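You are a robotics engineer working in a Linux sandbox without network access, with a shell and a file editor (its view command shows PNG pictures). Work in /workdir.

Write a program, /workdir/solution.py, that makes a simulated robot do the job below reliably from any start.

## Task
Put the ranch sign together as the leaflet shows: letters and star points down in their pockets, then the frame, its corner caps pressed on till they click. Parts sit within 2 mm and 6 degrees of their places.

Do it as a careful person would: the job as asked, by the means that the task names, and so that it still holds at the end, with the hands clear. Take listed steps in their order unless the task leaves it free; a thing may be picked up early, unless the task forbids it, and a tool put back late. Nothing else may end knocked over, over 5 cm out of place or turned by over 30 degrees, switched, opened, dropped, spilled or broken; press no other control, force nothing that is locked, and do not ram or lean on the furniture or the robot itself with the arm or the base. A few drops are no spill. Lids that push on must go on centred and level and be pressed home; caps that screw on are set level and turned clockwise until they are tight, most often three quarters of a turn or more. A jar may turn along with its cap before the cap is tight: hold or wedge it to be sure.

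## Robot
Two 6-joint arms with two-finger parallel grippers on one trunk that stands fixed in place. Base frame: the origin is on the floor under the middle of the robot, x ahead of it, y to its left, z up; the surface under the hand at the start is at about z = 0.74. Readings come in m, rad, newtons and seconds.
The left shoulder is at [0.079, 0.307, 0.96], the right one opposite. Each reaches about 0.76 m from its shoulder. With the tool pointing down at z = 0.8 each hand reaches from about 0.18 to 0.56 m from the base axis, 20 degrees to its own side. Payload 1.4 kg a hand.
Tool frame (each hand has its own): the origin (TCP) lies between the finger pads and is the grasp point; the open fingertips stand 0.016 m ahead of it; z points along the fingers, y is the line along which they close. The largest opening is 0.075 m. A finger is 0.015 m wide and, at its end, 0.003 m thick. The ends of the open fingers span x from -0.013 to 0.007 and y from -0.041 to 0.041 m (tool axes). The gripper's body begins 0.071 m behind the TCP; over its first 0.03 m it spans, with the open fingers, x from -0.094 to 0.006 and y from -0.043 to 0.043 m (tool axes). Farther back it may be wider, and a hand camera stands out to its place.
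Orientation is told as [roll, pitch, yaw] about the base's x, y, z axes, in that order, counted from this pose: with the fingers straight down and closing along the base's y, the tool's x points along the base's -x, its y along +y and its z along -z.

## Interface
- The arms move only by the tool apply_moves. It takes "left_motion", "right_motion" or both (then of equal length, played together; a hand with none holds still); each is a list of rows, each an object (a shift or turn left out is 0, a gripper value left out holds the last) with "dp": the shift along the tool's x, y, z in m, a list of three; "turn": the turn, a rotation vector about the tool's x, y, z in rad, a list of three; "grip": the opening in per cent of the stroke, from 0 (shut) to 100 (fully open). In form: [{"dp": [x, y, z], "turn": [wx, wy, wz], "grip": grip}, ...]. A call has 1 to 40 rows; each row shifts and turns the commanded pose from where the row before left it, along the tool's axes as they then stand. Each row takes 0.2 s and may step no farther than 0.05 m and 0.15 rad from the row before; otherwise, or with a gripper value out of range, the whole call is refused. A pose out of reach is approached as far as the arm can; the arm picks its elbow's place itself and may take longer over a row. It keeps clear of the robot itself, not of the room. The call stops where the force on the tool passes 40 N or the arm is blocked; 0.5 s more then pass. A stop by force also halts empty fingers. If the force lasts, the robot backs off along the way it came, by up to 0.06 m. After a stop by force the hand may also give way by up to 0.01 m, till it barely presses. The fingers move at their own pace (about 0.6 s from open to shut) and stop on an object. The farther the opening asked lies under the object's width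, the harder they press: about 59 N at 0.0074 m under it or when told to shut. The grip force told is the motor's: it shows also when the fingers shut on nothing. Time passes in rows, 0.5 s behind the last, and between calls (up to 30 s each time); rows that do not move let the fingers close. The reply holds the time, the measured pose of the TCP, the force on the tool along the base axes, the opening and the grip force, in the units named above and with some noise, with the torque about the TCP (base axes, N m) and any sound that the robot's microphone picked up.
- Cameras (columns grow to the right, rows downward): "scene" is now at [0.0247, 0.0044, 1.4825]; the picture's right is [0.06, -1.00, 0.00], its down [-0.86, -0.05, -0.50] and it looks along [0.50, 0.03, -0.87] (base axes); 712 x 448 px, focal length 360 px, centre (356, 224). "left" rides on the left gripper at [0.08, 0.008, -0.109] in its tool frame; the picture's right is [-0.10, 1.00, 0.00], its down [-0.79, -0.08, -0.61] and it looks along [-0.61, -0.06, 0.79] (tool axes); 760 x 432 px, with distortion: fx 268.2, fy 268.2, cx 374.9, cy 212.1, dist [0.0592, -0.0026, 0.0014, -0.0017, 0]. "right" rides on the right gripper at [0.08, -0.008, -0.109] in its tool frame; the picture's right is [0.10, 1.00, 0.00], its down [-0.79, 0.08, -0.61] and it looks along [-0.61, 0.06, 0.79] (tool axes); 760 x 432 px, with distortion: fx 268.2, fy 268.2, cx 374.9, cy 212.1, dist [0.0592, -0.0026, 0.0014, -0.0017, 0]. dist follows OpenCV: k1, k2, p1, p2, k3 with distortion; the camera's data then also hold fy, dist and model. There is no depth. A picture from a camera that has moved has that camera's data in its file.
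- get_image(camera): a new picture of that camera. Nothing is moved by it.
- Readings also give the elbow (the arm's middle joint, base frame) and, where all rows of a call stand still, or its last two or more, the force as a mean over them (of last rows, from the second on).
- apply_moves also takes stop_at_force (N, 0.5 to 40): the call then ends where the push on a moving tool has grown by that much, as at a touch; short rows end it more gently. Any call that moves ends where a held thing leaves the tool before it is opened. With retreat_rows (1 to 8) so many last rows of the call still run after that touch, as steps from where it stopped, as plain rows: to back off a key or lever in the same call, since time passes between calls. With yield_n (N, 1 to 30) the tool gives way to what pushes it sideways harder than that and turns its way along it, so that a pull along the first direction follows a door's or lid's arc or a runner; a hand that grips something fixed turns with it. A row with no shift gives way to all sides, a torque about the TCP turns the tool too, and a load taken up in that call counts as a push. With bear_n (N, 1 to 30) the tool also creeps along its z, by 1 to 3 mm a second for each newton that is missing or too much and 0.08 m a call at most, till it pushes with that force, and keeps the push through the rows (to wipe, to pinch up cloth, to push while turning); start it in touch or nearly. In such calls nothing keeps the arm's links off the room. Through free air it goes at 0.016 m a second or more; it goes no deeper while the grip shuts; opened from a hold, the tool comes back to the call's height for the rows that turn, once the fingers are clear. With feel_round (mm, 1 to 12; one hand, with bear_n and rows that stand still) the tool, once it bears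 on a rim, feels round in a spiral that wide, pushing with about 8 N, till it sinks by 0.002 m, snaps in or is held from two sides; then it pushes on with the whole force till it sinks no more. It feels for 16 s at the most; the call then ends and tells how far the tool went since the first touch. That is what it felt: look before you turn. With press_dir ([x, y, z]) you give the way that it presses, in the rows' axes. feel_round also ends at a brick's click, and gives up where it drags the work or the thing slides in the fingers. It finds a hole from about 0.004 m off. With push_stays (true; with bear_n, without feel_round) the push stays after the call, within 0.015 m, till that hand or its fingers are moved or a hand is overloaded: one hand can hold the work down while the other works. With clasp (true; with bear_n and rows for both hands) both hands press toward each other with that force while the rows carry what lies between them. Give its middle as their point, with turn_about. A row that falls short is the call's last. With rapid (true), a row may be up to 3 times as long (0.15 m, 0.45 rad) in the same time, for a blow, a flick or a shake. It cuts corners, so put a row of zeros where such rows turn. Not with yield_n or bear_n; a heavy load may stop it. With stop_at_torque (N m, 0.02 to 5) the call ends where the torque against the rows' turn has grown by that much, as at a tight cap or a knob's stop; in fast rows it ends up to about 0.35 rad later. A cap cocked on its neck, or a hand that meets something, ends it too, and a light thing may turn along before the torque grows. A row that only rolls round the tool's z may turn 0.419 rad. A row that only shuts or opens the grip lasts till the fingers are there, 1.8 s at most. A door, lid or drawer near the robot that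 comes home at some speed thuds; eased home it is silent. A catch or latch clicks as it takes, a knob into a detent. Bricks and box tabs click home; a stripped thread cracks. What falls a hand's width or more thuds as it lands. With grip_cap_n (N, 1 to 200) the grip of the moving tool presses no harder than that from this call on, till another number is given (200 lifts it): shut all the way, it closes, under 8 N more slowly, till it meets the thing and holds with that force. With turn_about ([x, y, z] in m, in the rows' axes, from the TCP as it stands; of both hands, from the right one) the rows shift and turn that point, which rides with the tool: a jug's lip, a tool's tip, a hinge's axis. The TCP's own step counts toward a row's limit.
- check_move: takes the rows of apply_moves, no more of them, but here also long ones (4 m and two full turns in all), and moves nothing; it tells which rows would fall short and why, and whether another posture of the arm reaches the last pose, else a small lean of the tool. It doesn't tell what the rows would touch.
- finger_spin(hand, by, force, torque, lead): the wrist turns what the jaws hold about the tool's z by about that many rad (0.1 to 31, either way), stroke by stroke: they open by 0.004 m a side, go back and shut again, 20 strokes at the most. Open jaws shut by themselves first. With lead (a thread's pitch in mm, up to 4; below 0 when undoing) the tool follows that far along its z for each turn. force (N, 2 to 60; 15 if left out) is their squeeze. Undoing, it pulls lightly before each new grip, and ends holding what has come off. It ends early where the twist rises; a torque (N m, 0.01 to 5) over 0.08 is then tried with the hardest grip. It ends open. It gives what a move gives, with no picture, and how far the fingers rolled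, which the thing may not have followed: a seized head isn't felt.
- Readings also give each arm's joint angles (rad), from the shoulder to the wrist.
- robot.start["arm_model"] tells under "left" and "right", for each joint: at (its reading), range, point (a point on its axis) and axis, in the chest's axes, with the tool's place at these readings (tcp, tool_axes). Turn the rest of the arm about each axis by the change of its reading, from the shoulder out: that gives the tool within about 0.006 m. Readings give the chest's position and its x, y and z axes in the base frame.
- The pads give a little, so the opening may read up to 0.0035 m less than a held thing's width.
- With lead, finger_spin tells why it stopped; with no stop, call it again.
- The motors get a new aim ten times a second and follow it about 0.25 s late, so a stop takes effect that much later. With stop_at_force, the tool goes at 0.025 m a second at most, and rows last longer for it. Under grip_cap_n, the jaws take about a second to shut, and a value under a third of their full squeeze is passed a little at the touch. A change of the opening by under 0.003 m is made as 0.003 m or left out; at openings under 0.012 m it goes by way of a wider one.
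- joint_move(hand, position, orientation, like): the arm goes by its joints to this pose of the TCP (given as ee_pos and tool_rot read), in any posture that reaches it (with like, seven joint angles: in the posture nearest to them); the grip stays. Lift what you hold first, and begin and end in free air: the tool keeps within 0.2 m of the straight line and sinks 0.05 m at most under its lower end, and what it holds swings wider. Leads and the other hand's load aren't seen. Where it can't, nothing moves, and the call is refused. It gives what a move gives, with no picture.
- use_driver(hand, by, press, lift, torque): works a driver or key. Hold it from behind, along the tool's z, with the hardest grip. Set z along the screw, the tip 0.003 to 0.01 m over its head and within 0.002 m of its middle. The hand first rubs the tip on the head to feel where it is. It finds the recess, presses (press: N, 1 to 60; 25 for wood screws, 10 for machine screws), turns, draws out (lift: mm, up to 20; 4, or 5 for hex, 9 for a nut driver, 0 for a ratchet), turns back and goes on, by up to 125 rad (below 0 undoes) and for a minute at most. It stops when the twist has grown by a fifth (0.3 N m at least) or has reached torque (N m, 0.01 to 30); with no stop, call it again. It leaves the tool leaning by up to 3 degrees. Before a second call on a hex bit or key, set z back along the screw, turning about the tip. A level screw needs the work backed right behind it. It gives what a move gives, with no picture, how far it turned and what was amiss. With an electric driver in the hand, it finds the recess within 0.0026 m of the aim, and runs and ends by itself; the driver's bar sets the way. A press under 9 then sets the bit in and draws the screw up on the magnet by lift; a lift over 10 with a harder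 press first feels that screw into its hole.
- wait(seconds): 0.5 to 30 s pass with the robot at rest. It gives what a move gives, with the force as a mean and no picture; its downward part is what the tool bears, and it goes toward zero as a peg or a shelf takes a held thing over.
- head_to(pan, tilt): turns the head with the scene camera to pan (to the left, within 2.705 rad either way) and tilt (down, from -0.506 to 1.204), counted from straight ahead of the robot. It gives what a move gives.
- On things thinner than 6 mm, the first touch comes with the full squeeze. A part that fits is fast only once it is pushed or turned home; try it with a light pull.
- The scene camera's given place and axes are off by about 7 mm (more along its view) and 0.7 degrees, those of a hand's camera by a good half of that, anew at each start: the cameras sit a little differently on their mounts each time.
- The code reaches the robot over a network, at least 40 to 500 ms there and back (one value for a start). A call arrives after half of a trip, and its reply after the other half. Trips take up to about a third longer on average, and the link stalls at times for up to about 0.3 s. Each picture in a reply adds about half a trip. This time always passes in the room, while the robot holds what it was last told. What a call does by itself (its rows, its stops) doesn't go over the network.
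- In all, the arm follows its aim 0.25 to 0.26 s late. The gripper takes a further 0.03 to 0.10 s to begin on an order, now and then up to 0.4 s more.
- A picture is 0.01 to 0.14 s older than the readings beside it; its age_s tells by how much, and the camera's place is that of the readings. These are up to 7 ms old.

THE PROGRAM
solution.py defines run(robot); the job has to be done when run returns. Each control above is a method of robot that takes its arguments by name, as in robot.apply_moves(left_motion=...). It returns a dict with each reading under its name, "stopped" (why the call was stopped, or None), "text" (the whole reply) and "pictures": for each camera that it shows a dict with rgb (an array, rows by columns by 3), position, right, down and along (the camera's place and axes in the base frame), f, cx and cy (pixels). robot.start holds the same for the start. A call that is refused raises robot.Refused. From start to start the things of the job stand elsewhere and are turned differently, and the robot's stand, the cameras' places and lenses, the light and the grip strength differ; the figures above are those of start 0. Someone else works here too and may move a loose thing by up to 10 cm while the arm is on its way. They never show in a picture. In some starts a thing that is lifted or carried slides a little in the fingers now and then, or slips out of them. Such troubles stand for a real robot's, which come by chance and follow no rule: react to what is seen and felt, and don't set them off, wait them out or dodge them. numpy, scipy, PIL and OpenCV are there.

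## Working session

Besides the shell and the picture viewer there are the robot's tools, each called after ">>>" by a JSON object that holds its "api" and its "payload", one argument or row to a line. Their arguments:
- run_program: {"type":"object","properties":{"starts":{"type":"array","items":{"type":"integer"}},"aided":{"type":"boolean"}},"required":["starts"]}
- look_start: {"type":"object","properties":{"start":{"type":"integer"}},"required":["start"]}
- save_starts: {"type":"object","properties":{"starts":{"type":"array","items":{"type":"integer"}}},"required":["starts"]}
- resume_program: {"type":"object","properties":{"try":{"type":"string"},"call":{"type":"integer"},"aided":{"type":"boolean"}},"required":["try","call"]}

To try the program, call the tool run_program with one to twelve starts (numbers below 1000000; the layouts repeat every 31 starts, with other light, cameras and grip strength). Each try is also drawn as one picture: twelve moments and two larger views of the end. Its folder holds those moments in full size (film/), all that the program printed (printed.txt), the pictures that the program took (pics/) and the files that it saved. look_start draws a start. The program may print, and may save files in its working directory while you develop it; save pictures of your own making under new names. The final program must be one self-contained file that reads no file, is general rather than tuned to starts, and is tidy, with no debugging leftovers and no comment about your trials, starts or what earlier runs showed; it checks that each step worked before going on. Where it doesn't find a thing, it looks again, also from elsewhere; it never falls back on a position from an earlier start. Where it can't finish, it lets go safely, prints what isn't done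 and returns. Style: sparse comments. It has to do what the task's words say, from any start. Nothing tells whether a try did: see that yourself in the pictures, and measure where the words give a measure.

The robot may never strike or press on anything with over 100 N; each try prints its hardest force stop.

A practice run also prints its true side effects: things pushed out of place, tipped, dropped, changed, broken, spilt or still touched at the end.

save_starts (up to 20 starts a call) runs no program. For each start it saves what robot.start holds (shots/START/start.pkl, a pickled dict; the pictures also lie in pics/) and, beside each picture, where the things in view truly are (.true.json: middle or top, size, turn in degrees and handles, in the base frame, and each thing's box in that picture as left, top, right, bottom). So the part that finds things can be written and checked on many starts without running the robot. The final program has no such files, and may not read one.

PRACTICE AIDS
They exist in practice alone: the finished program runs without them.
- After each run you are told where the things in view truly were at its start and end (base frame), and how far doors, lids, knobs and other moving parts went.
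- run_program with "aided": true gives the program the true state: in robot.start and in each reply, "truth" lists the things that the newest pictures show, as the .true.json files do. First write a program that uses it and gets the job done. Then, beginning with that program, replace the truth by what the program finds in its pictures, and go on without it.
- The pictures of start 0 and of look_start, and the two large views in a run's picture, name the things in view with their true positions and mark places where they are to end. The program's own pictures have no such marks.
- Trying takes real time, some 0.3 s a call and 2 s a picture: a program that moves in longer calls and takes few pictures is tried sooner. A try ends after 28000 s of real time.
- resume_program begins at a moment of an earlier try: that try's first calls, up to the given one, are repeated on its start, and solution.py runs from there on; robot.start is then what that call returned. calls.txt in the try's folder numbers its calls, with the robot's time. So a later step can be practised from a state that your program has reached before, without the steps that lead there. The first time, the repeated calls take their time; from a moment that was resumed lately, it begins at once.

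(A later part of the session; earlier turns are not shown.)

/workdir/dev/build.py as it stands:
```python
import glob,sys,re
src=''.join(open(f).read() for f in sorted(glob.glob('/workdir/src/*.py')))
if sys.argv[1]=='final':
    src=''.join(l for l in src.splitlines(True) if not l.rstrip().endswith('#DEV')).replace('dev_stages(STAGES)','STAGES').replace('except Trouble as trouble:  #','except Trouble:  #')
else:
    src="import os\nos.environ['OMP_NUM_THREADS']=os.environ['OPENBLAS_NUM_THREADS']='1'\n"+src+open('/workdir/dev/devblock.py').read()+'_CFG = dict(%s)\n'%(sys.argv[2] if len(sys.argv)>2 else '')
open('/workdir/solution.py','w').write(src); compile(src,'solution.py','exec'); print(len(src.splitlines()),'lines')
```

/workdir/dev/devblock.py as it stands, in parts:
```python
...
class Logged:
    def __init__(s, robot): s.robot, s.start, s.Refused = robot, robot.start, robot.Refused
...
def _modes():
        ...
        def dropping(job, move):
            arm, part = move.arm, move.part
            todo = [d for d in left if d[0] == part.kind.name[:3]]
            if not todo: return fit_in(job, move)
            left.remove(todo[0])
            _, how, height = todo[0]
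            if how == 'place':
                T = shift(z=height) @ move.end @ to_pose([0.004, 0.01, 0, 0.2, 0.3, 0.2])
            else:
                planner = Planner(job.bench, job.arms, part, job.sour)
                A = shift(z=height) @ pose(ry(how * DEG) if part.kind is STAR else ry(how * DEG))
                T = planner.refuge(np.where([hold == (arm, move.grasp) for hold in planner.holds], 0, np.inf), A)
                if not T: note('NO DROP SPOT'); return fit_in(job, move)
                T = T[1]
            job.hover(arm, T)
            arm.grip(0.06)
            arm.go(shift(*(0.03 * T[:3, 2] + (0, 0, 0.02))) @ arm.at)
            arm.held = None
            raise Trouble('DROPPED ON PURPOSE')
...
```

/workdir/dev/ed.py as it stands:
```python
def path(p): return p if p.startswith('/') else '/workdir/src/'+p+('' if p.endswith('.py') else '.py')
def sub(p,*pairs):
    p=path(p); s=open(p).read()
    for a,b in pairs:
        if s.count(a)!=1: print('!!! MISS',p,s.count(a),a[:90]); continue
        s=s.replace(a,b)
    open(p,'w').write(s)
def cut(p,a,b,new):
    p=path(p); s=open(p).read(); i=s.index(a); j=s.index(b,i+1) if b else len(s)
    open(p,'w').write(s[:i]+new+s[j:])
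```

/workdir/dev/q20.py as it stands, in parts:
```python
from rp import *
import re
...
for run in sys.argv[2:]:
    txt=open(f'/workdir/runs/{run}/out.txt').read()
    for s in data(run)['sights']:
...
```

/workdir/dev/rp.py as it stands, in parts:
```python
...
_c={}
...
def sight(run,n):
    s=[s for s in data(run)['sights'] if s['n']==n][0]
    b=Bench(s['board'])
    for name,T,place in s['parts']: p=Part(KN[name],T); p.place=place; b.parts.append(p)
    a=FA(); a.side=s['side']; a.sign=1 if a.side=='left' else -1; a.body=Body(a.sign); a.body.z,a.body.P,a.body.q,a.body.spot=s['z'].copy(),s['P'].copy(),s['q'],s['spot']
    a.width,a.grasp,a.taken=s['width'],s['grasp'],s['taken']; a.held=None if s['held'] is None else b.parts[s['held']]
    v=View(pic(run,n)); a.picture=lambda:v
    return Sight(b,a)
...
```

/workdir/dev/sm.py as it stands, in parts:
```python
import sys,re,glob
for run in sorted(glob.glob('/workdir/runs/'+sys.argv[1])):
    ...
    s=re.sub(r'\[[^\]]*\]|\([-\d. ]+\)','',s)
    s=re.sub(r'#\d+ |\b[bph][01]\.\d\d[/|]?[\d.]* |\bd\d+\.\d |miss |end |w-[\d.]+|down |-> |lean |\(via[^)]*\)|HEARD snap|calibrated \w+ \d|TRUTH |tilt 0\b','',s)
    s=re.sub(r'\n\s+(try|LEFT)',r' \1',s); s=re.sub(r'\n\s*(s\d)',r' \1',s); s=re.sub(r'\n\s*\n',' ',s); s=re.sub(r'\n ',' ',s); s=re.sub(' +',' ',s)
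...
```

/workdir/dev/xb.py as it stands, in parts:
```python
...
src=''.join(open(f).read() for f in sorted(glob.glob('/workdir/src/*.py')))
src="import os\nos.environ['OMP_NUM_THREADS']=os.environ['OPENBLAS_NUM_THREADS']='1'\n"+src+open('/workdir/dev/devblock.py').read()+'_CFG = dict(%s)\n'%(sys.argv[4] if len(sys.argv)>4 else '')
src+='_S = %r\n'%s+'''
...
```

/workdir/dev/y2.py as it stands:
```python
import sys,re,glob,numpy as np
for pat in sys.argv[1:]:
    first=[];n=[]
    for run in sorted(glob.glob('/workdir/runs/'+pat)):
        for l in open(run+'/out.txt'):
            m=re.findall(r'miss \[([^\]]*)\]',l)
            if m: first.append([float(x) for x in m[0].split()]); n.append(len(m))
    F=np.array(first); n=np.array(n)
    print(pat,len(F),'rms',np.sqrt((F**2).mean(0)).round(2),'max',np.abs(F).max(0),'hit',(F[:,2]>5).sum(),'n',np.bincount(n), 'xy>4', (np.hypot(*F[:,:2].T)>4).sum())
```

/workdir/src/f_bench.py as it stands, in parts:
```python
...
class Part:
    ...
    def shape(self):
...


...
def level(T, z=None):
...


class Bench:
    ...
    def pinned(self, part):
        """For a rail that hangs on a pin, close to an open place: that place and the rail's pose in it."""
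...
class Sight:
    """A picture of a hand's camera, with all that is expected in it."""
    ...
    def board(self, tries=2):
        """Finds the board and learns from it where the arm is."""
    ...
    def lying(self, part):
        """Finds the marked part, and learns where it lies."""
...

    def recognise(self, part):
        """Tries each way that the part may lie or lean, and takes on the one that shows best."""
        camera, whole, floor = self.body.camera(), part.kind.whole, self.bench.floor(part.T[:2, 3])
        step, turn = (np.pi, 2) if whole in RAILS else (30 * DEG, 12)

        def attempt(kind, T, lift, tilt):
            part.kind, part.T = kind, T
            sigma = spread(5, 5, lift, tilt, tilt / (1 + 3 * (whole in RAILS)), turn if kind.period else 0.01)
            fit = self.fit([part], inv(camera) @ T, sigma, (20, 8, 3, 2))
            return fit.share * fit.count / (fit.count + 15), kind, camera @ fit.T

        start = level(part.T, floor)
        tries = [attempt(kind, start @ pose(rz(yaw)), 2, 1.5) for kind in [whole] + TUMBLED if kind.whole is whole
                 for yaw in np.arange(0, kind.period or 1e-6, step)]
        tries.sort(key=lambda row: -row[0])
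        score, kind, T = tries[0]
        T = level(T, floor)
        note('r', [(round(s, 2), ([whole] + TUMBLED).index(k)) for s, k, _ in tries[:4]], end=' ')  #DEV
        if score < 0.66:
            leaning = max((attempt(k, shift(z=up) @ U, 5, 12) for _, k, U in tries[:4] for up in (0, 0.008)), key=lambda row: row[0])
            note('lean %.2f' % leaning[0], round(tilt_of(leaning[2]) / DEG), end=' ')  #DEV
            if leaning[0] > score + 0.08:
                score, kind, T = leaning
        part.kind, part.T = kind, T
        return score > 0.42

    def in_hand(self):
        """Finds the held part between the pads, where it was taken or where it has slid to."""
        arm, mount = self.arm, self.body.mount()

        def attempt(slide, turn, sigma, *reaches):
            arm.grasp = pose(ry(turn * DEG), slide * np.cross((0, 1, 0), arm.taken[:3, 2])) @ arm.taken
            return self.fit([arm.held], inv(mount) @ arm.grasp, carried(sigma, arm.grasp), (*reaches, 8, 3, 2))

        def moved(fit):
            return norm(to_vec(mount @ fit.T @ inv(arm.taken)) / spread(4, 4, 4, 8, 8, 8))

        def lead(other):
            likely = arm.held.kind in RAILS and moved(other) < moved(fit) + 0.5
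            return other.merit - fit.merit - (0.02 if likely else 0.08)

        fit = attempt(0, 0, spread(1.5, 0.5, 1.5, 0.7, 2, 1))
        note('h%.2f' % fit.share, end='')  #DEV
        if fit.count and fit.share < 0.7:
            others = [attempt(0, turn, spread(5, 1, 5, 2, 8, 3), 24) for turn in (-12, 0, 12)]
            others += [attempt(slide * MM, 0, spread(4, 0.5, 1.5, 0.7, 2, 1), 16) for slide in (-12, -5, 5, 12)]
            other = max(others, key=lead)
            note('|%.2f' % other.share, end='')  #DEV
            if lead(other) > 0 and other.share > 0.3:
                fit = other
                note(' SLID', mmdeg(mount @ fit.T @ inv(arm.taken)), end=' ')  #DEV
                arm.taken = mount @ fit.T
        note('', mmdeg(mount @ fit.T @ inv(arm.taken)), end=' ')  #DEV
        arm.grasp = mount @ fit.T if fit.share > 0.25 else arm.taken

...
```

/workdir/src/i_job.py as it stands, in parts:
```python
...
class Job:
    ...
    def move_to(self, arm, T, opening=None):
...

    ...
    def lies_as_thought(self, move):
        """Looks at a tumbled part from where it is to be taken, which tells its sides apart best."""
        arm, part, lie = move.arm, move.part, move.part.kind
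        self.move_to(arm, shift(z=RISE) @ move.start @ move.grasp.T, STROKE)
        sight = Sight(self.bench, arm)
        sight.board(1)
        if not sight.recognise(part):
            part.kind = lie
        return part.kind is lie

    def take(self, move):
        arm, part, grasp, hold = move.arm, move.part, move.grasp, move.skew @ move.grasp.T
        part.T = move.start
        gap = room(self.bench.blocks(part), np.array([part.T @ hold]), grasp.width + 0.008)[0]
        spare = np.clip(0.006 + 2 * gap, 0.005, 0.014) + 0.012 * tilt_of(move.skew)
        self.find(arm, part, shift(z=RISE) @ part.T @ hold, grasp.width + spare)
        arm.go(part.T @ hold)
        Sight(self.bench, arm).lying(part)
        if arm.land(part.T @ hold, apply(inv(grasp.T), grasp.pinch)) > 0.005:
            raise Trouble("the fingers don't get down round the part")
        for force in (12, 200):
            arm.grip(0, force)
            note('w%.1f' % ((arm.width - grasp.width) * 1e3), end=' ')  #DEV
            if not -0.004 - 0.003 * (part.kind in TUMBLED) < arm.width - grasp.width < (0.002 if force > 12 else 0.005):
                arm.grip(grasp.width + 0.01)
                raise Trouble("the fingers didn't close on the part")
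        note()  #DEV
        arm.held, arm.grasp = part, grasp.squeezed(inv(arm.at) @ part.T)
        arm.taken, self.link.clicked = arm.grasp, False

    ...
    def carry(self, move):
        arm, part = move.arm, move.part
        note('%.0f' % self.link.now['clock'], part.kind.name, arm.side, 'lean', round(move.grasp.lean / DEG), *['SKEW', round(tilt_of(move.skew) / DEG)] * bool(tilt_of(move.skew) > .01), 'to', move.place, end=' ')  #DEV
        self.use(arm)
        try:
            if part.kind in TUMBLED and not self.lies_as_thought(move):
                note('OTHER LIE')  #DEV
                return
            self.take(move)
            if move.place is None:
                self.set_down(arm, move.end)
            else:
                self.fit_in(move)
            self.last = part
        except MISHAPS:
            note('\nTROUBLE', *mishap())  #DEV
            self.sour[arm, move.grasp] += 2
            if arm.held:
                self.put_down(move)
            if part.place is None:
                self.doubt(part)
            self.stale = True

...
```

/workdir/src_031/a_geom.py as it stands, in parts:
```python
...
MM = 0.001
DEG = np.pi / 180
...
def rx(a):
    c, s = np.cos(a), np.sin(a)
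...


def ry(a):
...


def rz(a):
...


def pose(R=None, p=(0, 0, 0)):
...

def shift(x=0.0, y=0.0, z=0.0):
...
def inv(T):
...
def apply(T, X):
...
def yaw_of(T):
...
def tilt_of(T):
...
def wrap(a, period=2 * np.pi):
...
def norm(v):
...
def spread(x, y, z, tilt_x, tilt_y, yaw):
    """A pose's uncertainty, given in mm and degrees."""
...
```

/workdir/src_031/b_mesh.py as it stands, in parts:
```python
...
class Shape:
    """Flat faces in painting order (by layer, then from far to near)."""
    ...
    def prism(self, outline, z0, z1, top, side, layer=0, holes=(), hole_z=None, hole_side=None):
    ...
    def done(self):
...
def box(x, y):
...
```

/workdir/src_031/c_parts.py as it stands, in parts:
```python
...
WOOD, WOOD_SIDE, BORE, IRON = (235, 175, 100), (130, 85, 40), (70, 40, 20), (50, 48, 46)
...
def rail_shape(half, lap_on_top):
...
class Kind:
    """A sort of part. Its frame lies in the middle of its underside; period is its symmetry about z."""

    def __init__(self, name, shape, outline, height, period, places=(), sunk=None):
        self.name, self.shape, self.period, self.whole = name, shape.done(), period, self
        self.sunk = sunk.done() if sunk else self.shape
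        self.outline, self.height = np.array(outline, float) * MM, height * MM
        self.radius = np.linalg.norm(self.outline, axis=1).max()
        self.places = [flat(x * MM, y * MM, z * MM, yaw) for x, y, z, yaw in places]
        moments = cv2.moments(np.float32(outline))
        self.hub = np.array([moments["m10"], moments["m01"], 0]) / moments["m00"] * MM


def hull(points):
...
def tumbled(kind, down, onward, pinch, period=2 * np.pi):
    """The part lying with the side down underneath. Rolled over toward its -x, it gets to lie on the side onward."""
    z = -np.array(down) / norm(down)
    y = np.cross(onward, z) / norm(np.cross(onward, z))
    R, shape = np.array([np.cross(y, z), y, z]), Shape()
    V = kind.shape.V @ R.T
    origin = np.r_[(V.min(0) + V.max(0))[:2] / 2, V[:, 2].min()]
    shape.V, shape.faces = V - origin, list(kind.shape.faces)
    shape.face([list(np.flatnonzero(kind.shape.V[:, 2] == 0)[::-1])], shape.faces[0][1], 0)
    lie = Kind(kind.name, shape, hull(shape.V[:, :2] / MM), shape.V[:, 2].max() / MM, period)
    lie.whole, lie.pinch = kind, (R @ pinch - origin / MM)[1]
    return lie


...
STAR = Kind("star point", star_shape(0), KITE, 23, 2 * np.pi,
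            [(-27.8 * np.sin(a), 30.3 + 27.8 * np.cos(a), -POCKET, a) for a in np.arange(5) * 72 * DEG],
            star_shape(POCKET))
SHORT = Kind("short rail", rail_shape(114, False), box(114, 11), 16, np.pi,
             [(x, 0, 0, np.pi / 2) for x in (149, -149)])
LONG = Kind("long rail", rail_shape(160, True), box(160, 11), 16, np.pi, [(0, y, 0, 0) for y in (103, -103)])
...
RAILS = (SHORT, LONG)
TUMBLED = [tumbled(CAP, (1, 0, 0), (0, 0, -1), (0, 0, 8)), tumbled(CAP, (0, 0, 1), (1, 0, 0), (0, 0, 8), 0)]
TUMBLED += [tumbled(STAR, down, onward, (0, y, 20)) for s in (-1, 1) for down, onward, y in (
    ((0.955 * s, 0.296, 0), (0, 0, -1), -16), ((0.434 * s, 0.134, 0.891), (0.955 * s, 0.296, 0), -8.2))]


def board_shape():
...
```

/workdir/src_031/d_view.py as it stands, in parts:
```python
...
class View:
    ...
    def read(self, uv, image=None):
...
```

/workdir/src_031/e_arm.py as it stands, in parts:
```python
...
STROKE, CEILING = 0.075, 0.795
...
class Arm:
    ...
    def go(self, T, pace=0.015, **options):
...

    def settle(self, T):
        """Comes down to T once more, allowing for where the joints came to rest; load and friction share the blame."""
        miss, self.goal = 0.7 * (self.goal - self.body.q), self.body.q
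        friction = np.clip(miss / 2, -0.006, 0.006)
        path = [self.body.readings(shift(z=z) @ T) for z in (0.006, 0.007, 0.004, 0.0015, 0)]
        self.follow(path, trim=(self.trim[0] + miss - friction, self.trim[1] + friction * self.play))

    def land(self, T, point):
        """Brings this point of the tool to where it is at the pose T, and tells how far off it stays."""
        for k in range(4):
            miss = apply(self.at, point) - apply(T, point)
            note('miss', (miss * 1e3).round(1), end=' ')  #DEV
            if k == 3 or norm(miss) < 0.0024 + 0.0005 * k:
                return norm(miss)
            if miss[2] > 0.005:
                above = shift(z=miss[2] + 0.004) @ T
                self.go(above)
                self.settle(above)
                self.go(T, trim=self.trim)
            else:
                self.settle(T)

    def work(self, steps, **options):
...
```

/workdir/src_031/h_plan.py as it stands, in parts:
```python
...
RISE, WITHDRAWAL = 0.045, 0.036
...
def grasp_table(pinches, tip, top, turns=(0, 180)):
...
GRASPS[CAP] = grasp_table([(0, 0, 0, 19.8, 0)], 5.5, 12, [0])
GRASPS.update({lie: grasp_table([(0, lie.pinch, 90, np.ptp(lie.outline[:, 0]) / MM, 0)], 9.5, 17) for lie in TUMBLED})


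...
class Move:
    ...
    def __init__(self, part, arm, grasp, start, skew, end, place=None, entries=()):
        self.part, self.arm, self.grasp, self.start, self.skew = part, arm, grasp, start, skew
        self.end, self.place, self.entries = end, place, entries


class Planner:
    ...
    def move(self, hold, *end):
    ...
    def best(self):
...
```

```bash
cd /workdir/dev; cat > e40.py <<'E'
from ed import *
sub('c_parts',
('''    def __init__(self, name, shape, outline, height, period, places=(), sunk=None):
        self.name, self.shape, self.period, self.whole = name, shape.done(), period, self
''','''    def __init__(self, name, shape, outline, height, period, places=(), sunk=None, whole=None):
        self.name, self.shape, self.period, self.whole = name, shape.done(), period, whole or self
'''),
('''    lie = Kind(kind.name, shape, hull(shape.V[:, :2] / MM), shape.V[:, 2].max() / MM, period)
    lie.whole, lie.pinch = kind, (R @ pinch - origin / MM)[1]
    return lie
''','''    lie = Kind(kind.name, shape, hull(shape.V[:, :2] / MM), shape.V[:, 2].max() / MM, period, whole=kind)
    lie.pinches = [((R @ pinch - origin / MM)[1], heading) for heading in (90, 270)]
    return lie


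def tumbled_rails(kind, half, lap_on_top):
    """The rail lying along y, on its side and on its back."""
    steps = np.array([(8, half - 22.3), (0, half - 22.3), (0, half), (-8, half)])
    side = Shape().prism(np.vstack([steps, steps[::-1] * (1, -1)]) * (-1 if lap_on_top else 1), 0, 22, WOOD, WOOD_SIDE)
    back = rail_shape(half, not lap_on_top)
    back.V = back.V @ rz(np.pi / 2).T
    lies = [Kind(kind.name, side, box(8, half), 22, 2 * np.pi, whole=kind),
            Kind(kind.name, back, box(11, half), 16, np.pi, whole=kind)]
    for lie in lies:
        lie.pinches = [(50 - half, 90), (half - 50, 270)]
    return lies
'''),
('''    ((0.955 * s, 0.296, 0), (0, 0, -1), -16), ((0.434 * s, 0.134, 0.891), (0.955 * s, 0.296, 0), -8.2))]
''','''    ((0.955 * s, 0.296, 0), (0, 0, -1), -16), ((0.434 * s, 0.134, 0.891), (0.955 * s, 0.296, 0), -8.2))]
TUMBLED += tumbled_rails(SHORT, 114, False) + tumbled_rails(LONG, 160, True)
'''))
sub('h_plan',
('''GRASPS.update({lie: grasp_table([(0, lie.pinch, 90, np.ptp(lie.outline[:, 0]) / MM, 0)], 9.5, 17) for lie in TUMBLED})
''','''GRASPS.update({lie: grasp_table([(0, y, heading, np.ptp(lie.outline[:, 0]) / MM, 0) for y, heading in lie.pinches],
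                                9.5, 17, [0]) for lie in TUMBLED})
'''))
sub('e_arm',
('''    def settle(self, T):
''','''    def settle(self, T, share=0.7):
'''),
('''        miss, self.goal = 0.7 * (self.goal - self.body.q), self.body.q
''','''        miss, self.goal = share * (self.goal - self.body.q), self.body.q
'''),
('''    def land(self, T, point):
''','''    def lower(self, T, point, height=0.02, leeway=0.0035):
        """Comes straight down to T, once this point of the tool stands right over its place."""
        above = shift(z=height) @ T
        self.go(above)
        note('over', ((apply(self.at, point) - apply(above, point)) * 1e3).round(1), end=' ')  #DEV
        if norm((apply(self.at, point) - apply(above, point))[:2]) > leeway:
            self.settle(above)
        self.go(T, trim=self.trim)

    def land(self, T, point):
'''),
('''                above = shift(z=miss[2] + 0.004) @ T
                self.go(above)
                self.settle(above)
                self.go(T, trim=self.trim)
            else:
                self.settle(T)
''','''                self.lower(T, point, miss[2] + 0.004, 0)
            else:
                self.settle(T, 0.7 / (1 + k))
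'''))
sub('i_job',
('''        arm.go(part.T @ hold)
        Sight(self.bench, arm).lying(part)
        if arm.land(part.T @ hold, apply(inv(grasp.T), grasp.pinch)) > 0.005:
''','''        pinch = apply(inv(grasp.T), grasp.pinch)
        arm.lower(part.T @ hold, pinch)
        Sight(self.bench, arm).lying(part)
        if arm.land(part.T @ hold, pinch) > 0.005:
'''),
('''        if not sight.recognise(part):
            part.kind = lie
        return part.kind is lie
''','''        if not sight.recognise(part):
            part.kind, part.T = lie, move.start
        return part.kind is lie and abs(lie.period and wrap(yaw_of(inv(move.start) @ part.T), lie.period)) < 0.7
'''))
cut('f_bench','    def recognise(self, part):','    def in_hand(self):','''    def recognise(self, part):
        """Tries each way that the part may lie or lean, and takes on the one that shows best."""
        camera, whole, floor = self.body.camera(), part.kind.whole, self.bench.floor(part.T[:2, 3])
        rail, upright, start = whole in RAILS, part.kind is whole, level(part.T, floor)
        step, turn = (np.pi, 2) if rail else (30 * DEG, 12)

        def attempt(kind, T, lift, tilt):
            part.kind, part.T = kind, T
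            tilts = np.roll((tilt, tilt / (1 + 3 * rail)), int(kind is not whole))
            sigma = spread(5, 5, lift, *tilts, turn if kind.period else 0.01)
            fit = self.fit([part], inv(camera) @ T, sigma, (20, 8, 3, 2))
            score = fit.merit + 0.04 * (kind is whole) if rail else fit.share * fit.count / (fit.count + 15)
            return score, kind, camera @ fit.T

        tries = [attempt(kind, start @ pose(rz(yaw + np.pi / 2 * (rail and (kind is whole) != upright))), 2, 1.5)
                 for kind in [whole] + TUMBLED if kind.whole is whole for yaw in np.arange(0, kind.period or 1e-6, step)]
        tries.sort(key=lambda row: -row[0])
        score, kind, T = tries[0]
        T = level(T, floor)
        note('r', [(round(s, 2), ([whole] + TUMBLED).index(k)) for s, k, _ in tries[:4]], end=' ')  #DEV
        if score < 0.66 or rail and kind is not whole:
            leaning = max((attempt(k, shift(z=up) @ U, 5, 12) for _, k, U in tries[:4] if k is whole or not rail
                           for up in (0, 0.008)), key=lambda row: row[0])
            note('lean %.2f' % leaning[0], round(tilt_of(leaning[2]) / DEG), end=' ')  #DEV
            if leaning[0] > score + 0.08 * (kind is whole or not rail):
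                score, kind, T = leaning
        part.kind, part.T = kind, T
        return score > 0.42

''')
sub('/workdir/dev/devblock.py',
("A = shift(z=height) @ pose(ry(how * DEG) if part.kind is STAR else ry(how * DEG))","A = shift(z=height) @ pose(rx(how * DEG) if part.kind in RAILS else ry(how * DEG))"))
E
PYTHONPATH=. python e40.py; grep -h "EXAMINE \(long\|short\)" -A1 /workdir/runs/0{26,27,28,29,30,31,32,33}*/out.txt | grep -v '^--' | grep "r \[" | wc -l; cat > y3.py <<'E'
from rp import *
import re
def note(*a,**k): print(*a,**k)
import common; common.note=note
for run in sorted(glob.glob('/workdir/runs/0[23]*/log.pkl')):
    run=run.split('/')[-2]
    if int(run[:3])<26: continue
    txt=open(f'/workdir/runs/{run}/out.txt').read()
    for m in re.finditer(r'EXAMINE (long|short) rail \[ *(\S+) +(\S+) *\](.*?)#(\d+) (.*?)(is \d.*?\n|RULED.*?\n)',txt,re.S):
        n=int(m[5]); xy=np.array([float(m[2]),float(m[3])])
        try: S=sight(run,n)
        except Exception as e: print('skip',run,n); continue
        p=min([p for p in S.bench.parts if p.kind in RAILS],key=lambda p:norm(p.T[:2,3]-xy))
        S.board(1); ok=S.recognise(p)
        print('=>',ok,([p.kind.whole]+TUMBLED).index(p.kind),'z%.3f'%p.T[2,3],'|',run,n,re.sub(r'b\S+ d\S+','',m[6])[:60].replace('\n',' '),m[7].strip())
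    _c.clear()
E
sed -i 's/^from rp import \*/from rp import *\nfrom rp import _c/' y3.py; timeout 550 python y3.py 2>&1 | sed 's/np.float64//g; s/b0\.[0-9]*\/[0-9]* d[0-9.]* //; s/#[0-9]* //' | cut -c1-230 | tail -50
```

```text
70
r [((0.67), 0), ((0.55), 10), ((0.52), 9), ((0.49), 9)] => True 0 z0.757 | 027_start52 318  r [(0.65, 0)] lean 0.69 3  is 0 TRUTH z0.770 tilt 2
r [((0.53), 0), ((0.51), 7), ((0.47), 7), ((0.46), 8)] lean 0.74 7 => True 0 z0.770 | 027_start53 342  r [(0.59, 0)] lean 0.77 6  is 0 TRUTH z0.779 tilt 7
r [((0.75), 0), ((0.66), 10), ((0.55), 9), ((0.52), 9)] => True 0 z0.757 | 027_start54 299  r [(0.76, 0)]  is 0 TRUTH z0.775 tilt 3
r [((0.87), 0), ((0.72), 8), ((0.56), 7), ((0.55), 7)] => True 0 z0.757 | 028_start53 14  r [(0.9, 0)]  is 0 TRUTH z0.766 tilt 0
r [((0.84), 0), ((0.6), 8), ((0.57), 7), ((0.47), 7)] => True 0 z0.757 | 028_start53 34  r [(0.89, 0)]  is 0 TRUTH z0.766 tilt 0
r [((0.85), 0), ((0.63), 8), ((0.43), 7), ((0.38), 7)] => True 0 z0.757 | 028_start53 54  r [(0.88, 0)]  is 0 TRUTH z0.766 tilt 0
r [((0.85), 0), ((0.58), 8), ((0.42), 7), ((0.41), 7)] => True 0 z0.757 | 028_start53 74  r [(0.89, 0)]  is 0 TRUTH z0.766 tilt 0
r [((0.86), 0), ((0.64), 8), ((0.49), 7), ((0.43), 7)] => True 0 z0.757 | 028_start53 94  r [(0.89, 0)]  is 0 TRUTH z0.766 tilt 0
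r [((0.88), 0), ((0.69), 8), ((0.58), 7), ((0.43), 7)] => True 0 z0.757 | 028_start53 114  r [(0.9, 0)]  is 0 TRUTH z0.766 tilt 0
r [((0.87), 0), ((0.66), 8), ((0.58), 7), ((0.56), 7)] => True 0 z0.757 | 028_start53 134  r [(0.9, 0)]  is 0 TRUTH z0.766 tilt 0
r [((0.86), 0), ((0.67), 8), ((0.57), 7), ((0.34), 7)] => True 0 z0.757 | 028_start53 154  r [(0.89, 0)]  is 0 TRUTH z0.766 tilt 0
r [((0.87), 0), ((0.63), 8), ((0.57), 7), ((0.5), 7)] => True 0 z0.757 | 028_start53 180  r [(0.9, 0)]  is 0 TRUTH z0.766 tilt 0
r [((0.89), 0), ((0.68), 8), ((0.59), 7), ((0.52), 7)] => True 0 z0.757 | 028_start53 200  r [(0.91, 0)]  is 0 TRUTH z0.766 tilt 0
r [((0.82), 0), ((0.56), 8), ((0.44), 7), ((0.3), 7)] => True 0 z0.740 | 029_start100 37  r [(0.89, 0)]  is 0 TRUTH z0.748 tilt 0
b0.00/0 r [((0.69), 0), ((0.49), 9), ((0.43), 10), ((0.42), 9)] => True 0 z0.740 | 029_start100 103 b0.00/0 r [(0.63, 0)] lean 0.63 1  is 0 TRUTH z0.748 tilt 0
b0.00/0 r [((0.64), 9), ((0.64), 0), ((0.59), 9), ((0.5), 10)] lean 0.64 1 => True 9 z0.740 | 029_start98 79 b0.00/0 r [(0.59, 0)] lean 0.59 1  is 0 TRUTH z0.748 tilt 0
b0.00/0 r [((0.68), 0), ((0.56), 9), ((0.43), 10), ((0.41), 9)] => True 0 z0.740 | 030_start100 95 b0.00/0 r [(0.63, 0)] lean 0.63 1  is 0 TRUTH z0.748 tilt 0
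r [((0.63), 10), ((0.59), 0), ((0.52), 9), ((0.52), 9)] lean 0.67 3 => True 0 z0.761 | 030_start129 85  r [(0.61, 0)] lean 0.63 3  is 0 TRUTH z0.770 tilt 2
r [((0.74), 0), ((0.45), 8), ((0.36), 7), ((0.25), 7)] => True 0 z0.740 | 030_start131 69  r [(0.72, 0)]  is 0 TRUTH z0.748 tilt 0
r [((0.6), 0), ((0.53), 8), ((0.27), 7), ((0.18), 7)] lean 0.62 6 => True 0 z0.740 | 030_start131 90  r [(0.71, 0)]  is 0 TRUTH z0.748 tilt 0
b0.00/0 r [((0.7), 0), ((0.48), 9), ((0.43), 10), ((0.42), 9)] => True 0 z0.740 | 030_start131 157 b0.00/0 r [(0.65, 0)] lean 0.65 0  is 0 TRUTH z0.748 tilt 0
b0.00/0 r [((0.72), 0), ((0.44), 9), ((0.43), 10), ((0.41), 9)] => True 0 z0.740 | 030_start131 171 b0.00/0 r [(0.64, 0)] lean 0.64 1  is 0 TRUTH z0.748 tilt 0
b0.00/0 r [((0.69), 0), ((0.53), 9), ((0.42), 10), ((0.4), 9)] => True 0 z0.740 | 030_start162 97 b0.00/0 r [(0.63, 0)] lean 0.63 1  is 0 TRUTH z0.748 tilt 0
r [((0.68), 0), ((0.53), 10), ((0.52), 9), ((0.46), 9)] => True 0 z0.757 | 030_start162 124  r [(0.67, 0)]  is 0 TRUTH z0.770 tilt 2
r [((0.68), 0), ((0.6), 10), ((0.52), 9), ((0.47), 9)] => True 0 z0.757 | 030_start162 135  r [(0.68, 0)]  is 0 TRUTH z0.770 tilt 2
b0.00/0 r [((0.66), 0), ((0.45), 9), ((0.43), 10), ((0.42), 9)] lean 0.66 1 => True 0 z0.740 | 031_start193 354 b0.00/0 r [(0.61, 0)] lean 0.61 1  is 0 TRUTH z0.748 tilt 0
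r [((0.9), 0), ((0.87), 10), ((0.46), 9), ((0.43), 9)] => True 0 z0.757 | 031_start58 316  r [(0.9, 0)]  is 0 TRUTH z0.770 tilt 2
r [((0.96), 0), ((0.91), 10), ((0.56), 9), ((0.56), 9)] => True 0 z0.757 | 031_start58 329  r [(0.97, 0)]  is 0 TRUTH z0.770 tilt 7
r [((0.96), 0), ((0.91), 10), ((0.59), 9), ((0.57), 9)] => True 0 z0.757 | 031_start58 342  r [(0.97, 0)]  is 0 TRUTH z0.770 tilt 7
r [((0.75), 0), ((0.55), 10), ((0.52), 9), ((0.5), 9)] => True 0 z0.757 | 031_start82 383  r [(0.67, 0)]  is 0 TRUTH z0.770 tilt 6
r [((0.71), 0), ((0.52), 10), ((0.51), 9), ((0.47), 9)] => True 0 z0.757 | 031_start82 394  r [(0.63, 0)] lean 0.61 8  is 0 TRUTH z0.770 tilt 7
r [((0.72), 0), ((0.52), 10), ((0.52), 9), ((0.51), 9)] => True 0 z0.757 | 031_start82 405  r [(0.64, 0)] lean 0.61 8  is 0 TRUTH z0.770 tilt 7
r [((0.88), 0), ((0.88), 10), ((0.44), 9), ((0.37), 9)] => True 0 z0.757 | 032_start58 15  r [(0.92, 0)]  is 0 TRUTH z0.766 tilt 0
r [((0.88), 0), ((0.85), 10), ((0.35), 9), ((0.35), 9)] => True 0 z0.757 | 032_start58 40  r [(0.9, 0)]  is 0 TRUTH z0.766 tilt 0
r [((0.9), 0), ((0.88), 10), ((0.43), 9), ((0.36), 9)] => True 0 z0.757 | 032_start58 61  r [(0.94, 0)]  is 0 TRUTH z0.766 tilt 0
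r [((0.9), 0), ((0.88), 10), ((0.36), 9), ((0.34), 9)] => True 0 z0.757 | 032_start58 81  r [(0.93, 0)]  is 0 TRUTH z0.766 tilt 0
r [((0.87), 0), ((0.84), 10), ((0.42), 9), ((0.34), 9)] => True 0 z0.757 | 032_start58 101  r [(0.89, 0)]  is 0 TRUTH z0.766 tilt 0
r [((0.88), 10), ((0.87), 0), ((0.35), 9), ((0.32), 9)] lean 0.88 1 => True 0 z0.756 | 032_start58 122  r [(0.9, 0)]  is 0 TRUTH z0.766 tilt 0
r [((0.85), 0), ((0.75), 10), ((0.34), 9), ((0.32), 9)] => True 0 z0.757 | 032_start58 142  r [(0.88, 0)]  is 0 TRUTH z0.766 tilt 0
r [((0.88), 0), ((0.86), 10), ((0.36), 9), ((0.34), 9)] => True 0 z0.757 | 032_start58 162  r [(0.91, 0)]  is 0 TRUTH z0.766 tilt 0
r [((0.87), 0), ((0.86), 10), ((0.42), 9), ((0.34), 9)] => True 0 z0.757 | 032_start58 186  r [(0.9, 0)]  is 0 TRUTH z0.766 tilt 0
r [((0.9), 0), ((0.88), 10), ((0.35), 9), ((0.33), 9)] => True 0 z0.757 | 032_start58 207  r [(0.94, 0)]  is 0 TRUTH z0.766 tilt 0
r [((0.88), 0), ((0.87), 10), ((0.33), 9), ((0.33), 9)] => True 0 z0.757 | 032_start58 227  r [(0.91, 0)]  is 0 TRUTH z0.766 tilt 0
r [((0.9), 0), ((0.87), 10), ((0.36), 9), ((0.33), 9)] => True 0 z0.757 | 032_start58 253  r [(0.93, 0)]  is 0 TRUTH z0.766 tilt 0
r [((0.9), 0), ((0.88), 10), ((0.38), 9), ((0.32), 9)] => True 0 z0.757 | 032_start58 279  r [(0.94, 0)]  is 0 TRUTH z0.766 tilt 0
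r [((0.91), 0), ((0.88), 10), ((0.37), 9), ((0.32), 9)] => True 0 z0.757 | 032_start58 302  r [(0.95, 0)]  is 0 TRUTH z0.766 tilt 0
r [((0.9), 0), ((0.88), 10), ((0.36), 9), ((0.35), 9)] => True 0 z0.757 | 032_start58 324  r [(0.94, 0)]  is 0 TRUTH z0.766 tilt 0
r [((0.9), 0), ((0.88), 10), ((0.38), 9), ((0.32), 9)] => True 0 z0.757 | 032_start58 346  r [(0.94, 0)]  is 0 TRUTH z0.766 tilt 0
r [((0.9), 0), ((0.88), 10), ((0.43), 9), ((0.36), 9)] => True 0 z0.757 | 032_start58 370  r [(0.94, 0)]  is 0 TRUTH z0.766 tilt 0
r [((0.92), 0), ((0.88), 10), ((0.38), 9), ((0.32), 9)] => True 0 z0.757 | 032_start58 393  r [(0.95, 0)]  is 0 TRUTH z0.766 tilt 0
```

```bash
cd /workdir/dev; cat > e41.py <<'E'
from ed import *
sub('f_bench',
("score = fit.merit + 0.04 * (kind is whole) if rail else","score = fit.merit + (0.04 if kind is whole else -0.06) if rail else"))
sub('h_plan',
('''        self.end, self.place, self.entries = end, place, entries
''','''        self.end, self.place, self.entries, self.hold = end, place, entries, skew @ grasp.T
'''))
sub('i_job',
('''        """Looks at a tumbled part from where it is to be taken, which tells its sides apart best."""
''','''        """Looks at a part from where it is to be taken, which tells its sides apart best."""
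'''),
("self.move_to(arm, shift(z=RISE) @ move.start @ move.grasp.T, STROKE)","self.move_to(arm, shift(z=RISE) @ move.start @ move.hold, STROKE)"),
("arm, part, grasp, hold = move.arm, move.part, move.grasp, move.skew @ move.grasp.T","arm, part, grasp, hold = move.arm, move.part, move.grasp, move.hold"),
('''            if part.kind in TUMBLED and not self.lies_as_thought(move):
''','''            handled_rail = part.kind in RAILS and part.sure and not self.bench.pinned(part)
            if (part.kind in TUMBLED or handled_rail) and not self.lies_as_thought(move):
'''))
E
PYTHONPATH=. python e41.py; python build.py dev "stages=[2,3],drop=[('sho',75,0.035),('lon',-75,0.035),('sho',-80,0.04),('lon',80,0.04)]"
```

```text
2325 lines
```

>>> {"api": "run_program", "payload": {
  "starts": [25,13,2,9],
  "aided": true
}}

```text
start 25: the program ran to its end; ended at 264 s after 132 calls; force stops 0; side effects: none; picture: runs/036_start25/film.png
truly, at the start (base frame, m): wooden r letter middle [0.484, -0.343, 0.749], turned -73.0 degrees; wooden a letter middle [0.689, -0.205, 0.749], turned -137.0 degrees; wooden n letter middle [0.248, 0.08, 0.749], turned -161.0 degrees; wooden c letter middle [0.357, -0.118, 0.749], turned -33.0 degrees; wooden h letter middle [0.312, -0.269, 0.749], turned 121.0 degrees; star point middle [0.474, -0.089, 0.751], turned -57.0 degrees; star point middle [0.524, -0.172, 0.751], turned -65.0 degrees; star point middle [0.351, -0.382, 0.751], turned -30.0 degrees; star point middle [0.694, -0.343, 0.751], turned 90.0 degrees; star point middle [0.416, -0.221, 0.751], turned 36.0 degrees; short frame rail middle [0.478, 0.408, 0.748], turned 173.0 degrees; long frame rail middle [0.417, 0.492, 0.748], turned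 -7.0 degrees; short frame rail middle [0.422, 0.666, 0.748], turned -24.0 degrees; long frame rail middle [0.508, 0.555, 0.748], turned 1.0 degrees; corner cap middle [0.588, 0.204, 0.748], turned -62.0 degrees; corner cap middle [0.23, -0.103, 0.748], turned 23.0 degrees
truly, at the end (base frame, m): wooden r letter middle [0.484, -0.343, 0.749], turned -73.0 degrees; wooden a letter middle [0.689, -0.205, 0.749], turned -137.0 degrees; wooden n letter middle [0.248, 0.08, 0.749], turned -161.0 degrees; wooden c letter middle [0.357, -0.118, 0.749], turned -33.0 degrees; wooden h letter middle [0.312, -0.269, 0.749], turned 121.0 degrees; star point middle [0.474, -0.089, 0.751], turned -57.0 degrees; star point middle [0.524, -0.172, 0.751], turned -65.0 degrees; star point middle [0.351, -0.382, 0.751], turned -30.0 degrees; star point middle [0.694, -0.343, 0.751], turned 90.0 degrees; star point middle [0.416, -0.221, 0.751], turned 36.0 degrees; short frame rail middle [0.436, 0.0, 0.766], turned -180.0 degrees; long frame rail middle [0.539, 0.15, 0.766], turned -90.0 degrees; short frame rail middle [0.436, 0.299, 0.766], turned 0.0 degrees; long frame rail middle [0.332, 0.15, 0.766], turned 90.0 degrees; corner cap middle [0.588, 0.204, 0.748], turned -62.0 degrees; corner cap middle [0.23, -0.103, 0.748], turned 23.0 degrees

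start 13: the program ran to its end; ended at 545 s after 250 calls; force stops 0; side effects: none; picture: runs/036_start13/film.png
truly, at the start (base frame, m): wooden r letter middle [0.236, -0.293, 0.749], turned 59.0 degrees; wooden a letter middle [0.329, -0.245, 0.749], turned -71.0 degrees; wooden n letter middle [0.347, -0.432, 0.749], turned -73.0 degrees; wooden c letter middle [0.502, -0.392, 0.749], turned 34.0 degrees; wooden h letter middle [0.226, -0.416, 0.749], turned 179.0 degrees; star point middle [0.583, -0.411, 0.751], turned 113.0 degrees; star point middle [0.259, -0.2, 0.751], turned -22.0 degrees; star point middle [0.204, -0.085, 0.751], turned 47.0 degrees; star point middle [0.548, -0.24, 0.751], turned 171.0 degrees; star point middle [0.496, -0.173, 0.751], turned 62.0 degrees; short frame rail middle [0.374, 0.279, 0.748], turned 177.0 degrees; long frame rail middle [0.448, 0.428, 0.748], turned 4.0 degrees; short frame rail middle [0.473, 0.349, 0.748], turned -4.0 degrees; long frame rail middle [0.513, 0.538, 0.748], turned -20.0 degrees; corner cap middle [0.389, -0.193, 0.748], turned 16.0 degrees; corner cap middle [0.305, -0.343, 0.748], turned -99.0 degrees
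truly, at the end (base frame, m): wooden r letter middle [0.236, -0.293, 0.749], turned 59.0 degrees; wooden a letter middle [0.329, -0.245, 0.749], turned -71.0 degrees; wooden n letter middle [0.347, -0.432, 0.749], turned -73.0 degrees; wooden c letter middle [0.502, -0.396, 0.749], turned 36.0 degrees; wooden h letter middle [0.226, -0.416, 0.749], turned 179.0 degrees; star point middle [0.583, -0.411, 0.751], turned 113.0 degrees; star point middle [0.259, -0.2, 0.751], turned -22.0 degrees; star point middle [0.204, -0.085, 0.751], turned 47.0 degrees; star point middle [0.547, -0.238, 0.751], turned 170.0 degrees; star point middle [0.496, -0.173, 0.751], turned 62.0 degrees; short frame rail middle [0.386, -0.1, 0.766], turned -180.0 degrees; long frame rail middle [0.489, 0.05, 0.766], turned -90.0 degrees; short frame rail middle [0.386, 0.199, 0.766], turned 0.0 degrees; long frame rail middle [0.283, 0.049, 0.766], turned -90.0 degrees; corner cap middle [0.389, -0.193, 0.748], turned 16.0 degrees; corner cap middle [0.305, -0.343, 0.748], turned -99.0 degrees

start 2: the program ran to its end; ended at 281 s after 140 calls; force stops 0; side effects: none; picture: runs/036_start2/film.png
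truly, at the start (base frame, m): wooden r letter middle [0.509, -0.17, 0.749], turned 137.0 degrees; wooden a letter middle [0.562, -0.321, 0.749], turned -78.0 degrees; wooden n letter middle [0.344, -0.28, 0.749], turned 177.0 degrees; wooden c letter middle [0.337, -0.372, 0.749], turned 179.0 degrees; wooden h letter middle [0.46, -0.279, 0.749], turned -9.0 degrees; star point middle [0.41, -0.393, 0.751], turned -5.0 degrees; star point middle [0.611, -0.21, 0.751], turned -172.0 degrees; star point middle [0.275, -0.101, 0.751], turned 150.0 degrees; star point middle [0.273, -0.168, 0.751], turned 79.0 degrees; star point middle [0.762, -0.216, 0.751], turned 23.0 degrees; short frame rail middle [0.363, 0.282, 0.748], turned 6.0 degrees; long frame rail middle [0.441, 0.403, 0.748], turned -179.0 degrees; short frame rail middle [0.395, 0.35, 0.748], turned 5.0 degrees; long frame rail middle [0.476, 0.505, 0.748], turned 12.0 degrees; corner cap middle [0.544, -0.393, 0.748], turned 42.0 degrees; corner cap middle [0.336, -0.169, 0.748], turned 61.0 degrees
truly, at the end (base frame, m): wooden r letter middle [0.509, -0.17, 0.749], turned 137.0 degrees; wooden a letter middle [0.562, -0.321, 0.749], turned -78.0 degrees; wooden n letter middle [0.344, -0.28, 0.749], turned 177.0 degrees; wooden c letter middle [0.337, -0.372, 0.749], turned 179.0 degrees; wooden h letter middle [0.46, -0.279, 0.749], turned -9.0 degrees; star point middle [0.41, -0.393, 0.751], turned -5.0 degrees; star point middle [0.611, -0.21, 0.751], turned -172.0 degrees; star point middle [0.275, -0.101, 0.751], turned 150.0 degrees; star point middle [0.273, -0.168, 0.751], turned 79.0 degrees; star point middle [0.762, -0.216, 0.751], turned 23.0 degrees; short frame rail middle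 [0.436, 0.198, 0.766], turned 0.0 degrees; long frame rail middle [0.333, 0.049, 0.766], turned 90.0 degrees; short frame rail middle [0.435, -0.1, 0.766], turned 0.0 degrees; long frame rail middle [0.538, 0.049, 0.766], turned -90.0 degrees; corner cap middle [0.544, -0.393, 0.748], turned 42.0 degrees; corner cap middle [0.336, -0.169, 0.748], turned 61.0 degrees

start 9: the program ran to its end; ended at 289 s after 148 calls; force stops 0; side effects: none; picture: runs/036_start9/film.png
truly, at the start (base frame, m): wooden r letter middle [0.477, -0.28, 0.749], turned 31.0 degrees; wooden a letter middle [0.416, -0.452, 0.749], turned 27.0 degrees; wooden n letter middle [0.246, -0.128, 0.749], turned -171.0 degrees; wooden c letter middle [0.527, -0.142, 0.749], turned 40.0 degrees; wooden h letter middle [0.345, -0.221, 0.749], turned 66.0 degrees; star point middle [0.365, -0.15, 0.751], turned -156.0 degrees; star point middle [0.573, -0.216, 0.751], turned 54.0 degrees; star point middle [0.444, -0.139, 0.751], turned 111.0 degrees; star point middle [0.379, -0.346, 0.751], turned 109.0 degrees; star point middle [0.704, -0.334, 0.751], turned -63.0 degrees; short frame rail middle [0.42, 0.31, 0.748], turned -2.0 degrees; long frame rail middle [0.465, 0.484, 0.748], turned -10.0 degrees; short frame rail middle [0.482, 0.617, 0.748], turned 12.0 degrees; long frame rail middle [0.494, 0.385, 0.748], turned -10.0 degrees; corner cap middle [0.489, -0.394, 0.748], turned -6.0 degrees; corner cap middle [0.439, -0.377, 0.748], turned -143.0 degrees
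truly, at the end (base frame, m): wooden r letter middle [0.477, -0.28, 0.749], turned 31.0 degrees; wooden a letter middle [0.416, -0.452, 0.749], turned 27.0 degrees; wooden n letter middle [0.246, -0.128, 0.749], turned -171.0 degrees; wooden c letter middle [0.527, -0.142, 0.749], turned 40.0 degrees; wooden h letter middle [0.345, -0.221, 0.749], turned 66.0 degrees; star point middle [0.365, -0.15, 0.751], turned -156.0 degrees; star point middle [0.573, -0.216, 0.751], turned 54.0 degrees; star point middle [0.444, -0.139, 0.751], turned 111.0 degrees; star point middle [0.379, -0.346, 0.751], turned 109.0 degrees; star point middle [0.704, -0.334, 0.751], turned -63.0 degrees; short frame rail middle [0.436, -0.049, 0.766], turned 0.0 degrees; long frame rail middle [0.539, 0.1, 0.766], turned 90.0 degrees; short frame rail middle [0.435, 0.249, 0.766], turned 0.0 degrees; long frame rail middle [0.333, 0.1, 0.766], turned -90.0 degrees; corner cap middle [0.489, -0.394, 0.748], turned -6.0 degrees; corner cap middle [0.439, -0.377, 0.748], turned -143.0 degrees
```

```bash
cd /workdir/dev; sed -i 's/|miss |end /|miss |over |end /' sm.py; python sm.py '036_*' 3800 | sed 's/s0\.[0-9]*\/[0-9]* rise [-0-9.]* //g; s/inspected \(short\|long\) 1 1//g'; python y2.py '036_*'; grep -h -o "over \[[^]]*\]" /workdir/runs/036*/out.txt | tr '\n' ' '
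```

```text
== 036_start13
look 18 4 T 
5 short L 0 to 1 NO DROP SPOT t0 STOP stopped in row 10 (L hand): the held thing L the tool; the commanded pose is now the measured one TROUBLE stopped in row 10 (L hand): the held thing L the tool; the commanded pose is now the measured one
look 18 3 T 
43 EXAMINE short r 0.57 0 is 8 z0.748 tilt 180
49 short L 10 relay r 0.68 2 look 18 3 T 
92 short L -15 to 1 
NO DROP SPOT t0 S HOME LEFT T z0.766 
139 EXAMINE short r 0.39 2 is 8 z0.748 tilt 180
144 short R 0 relay 
r 0.65 8 look 18 3 T 
208 EXAMINE short r 0.58 6 is 8 z0.748 tilt 180
213 short R 20 relay r 0.59 5 look 18 3 T 
252 EXAMINE short r 0.33 4 is 7 z0.751 tilt 90
257 short R 0 relay r 0.41 12 look 18 3 T 
297 EXAMINE short r is 0 z0.748 
302 short R 0 to 0 r t0 (resync )
SLID S HOME LEFT T z0.766    
look 18 3 T 
380 long L 0 to 0 w0.0 
SLID 
TROUBLE DROPPED ON PURPOSE
look 18 3 T 
416 EXAMINE long r is 0 z0.748 
421 long L 10 to 0 r 
NO DROP SPOT t0 S HOME LEFT T z0.766 
474 long L 10 to 1 t0 S HOME LEFT T z0.766     real 673 cpu 39 clock 544.8

== 036_start2
look 18 2 T 
4 short L -15 to 1 NO DROP SPOT t0 S HOME LEFT T z0.766 
55 short L 10 to 0 
NO DROP SPOT t0 S FAIL t2 S HOME LEFT T z0.766 inspected short 0 1    
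look 18 2 T 
144 long L 0 to 1 
(resync ) TROUBLE DROPPED ON PURPOSE
look 18 2 T 
170 EXAMINE long r is 0 z0.748 
174 long L 10 to 1 r 
NO DROP SPOT t0 S HOME LEFT T z0.766 
217 long L 10 to 0 t0 S HOME LEFT T z0.766     real 388 cpu 25 clock 281.1

== 036_start25
look 18 4 F 
4 short L 0 to 0 NO DROP SPOT t0 S HOME LEFT T z0.766 
58 short L 0 to 1 
NO DROP SPOT t0 S HOME LEFT T z0.766    
look 18 6 F 
122 long L 0 to 0 
NO DROP SPOT t0 S HOME LEFT T z0.766 
166 long L 0 to 1 TROUBLE DROPPED ON PURPOSE
look 18 5 T 
196 EXAMINE long r is 0 z0.748 
200 long L 10 to 1 r t0 S HOME LEFT T z0.766     real 357 cpu 22 clock 264.2

== 036_start9
look 18 2 T 
4 short L 0 to 1 TROUBLE DROPPED ON PURPOSE
look 18 2 T 
42 EXAMINE short r is 0 z0.748 
46 short L 10 to 0 r 
NO DROP SPOT t0 S HOME LEFT T z0.766 
89 short L 10 to 1 t0 S HOME LEFT T z0.766    
look 18 2 T 
148 long L 0 to 1 
NO DROP SPOT t0 S HOME LEFT T z0.766 
189 long L 10 to 0 TROUBLE DROPPED ON PURPOSE
look 18 2 T 
218 EXAMINE long r is 0 z0.748 
222 long L 0 to 0 r t0 S HOME LEFT T z0.766     real 385 cpu 26 clock 289.1

036_* 26 rms [1.3  1.05 0.99] max [2.4 2.5 2.7] hit 0 n [ 0 20  5  1] xy>4 0
over [-0.9 -1.8 -0.5] over [ 0.9 0.2 -0.1] over [ 0.3 -0. -0.2] over [-1.4 -1.3 -1.5] over [-1.3 -2.2 -1.3] over [-1.6 -1.8 -1.5] over [-2.4 -1.3 -1.8] over [1.6 0.9 0.8] over [ 1. -0.5 -0.5] over [ 0.1 -0.1 -0.1] over [-0.9 0.1 1.2] over [-0.5 -0.3 -0.1] over [ 0.2 -0.1 0.8] over [ 0.4 -0. 0.2] over [-2.1 -0.4 -0.3] over [-2.8 0.3 -1.1] over [-0.9 -2. -0.2] over [-1.4 -1.1 0.4] over [-0.9 -0.9 1.2] over [0.6 1.4 0.3] over [-1. 1.1 -0.4] over [1. 0.6 1.4] over [-1.9 -0.4 -0.4] over [ 0. 0. -0.5] over [ 0.7 -1. -0.3] over [-1.7 -0. -0.7] 
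```

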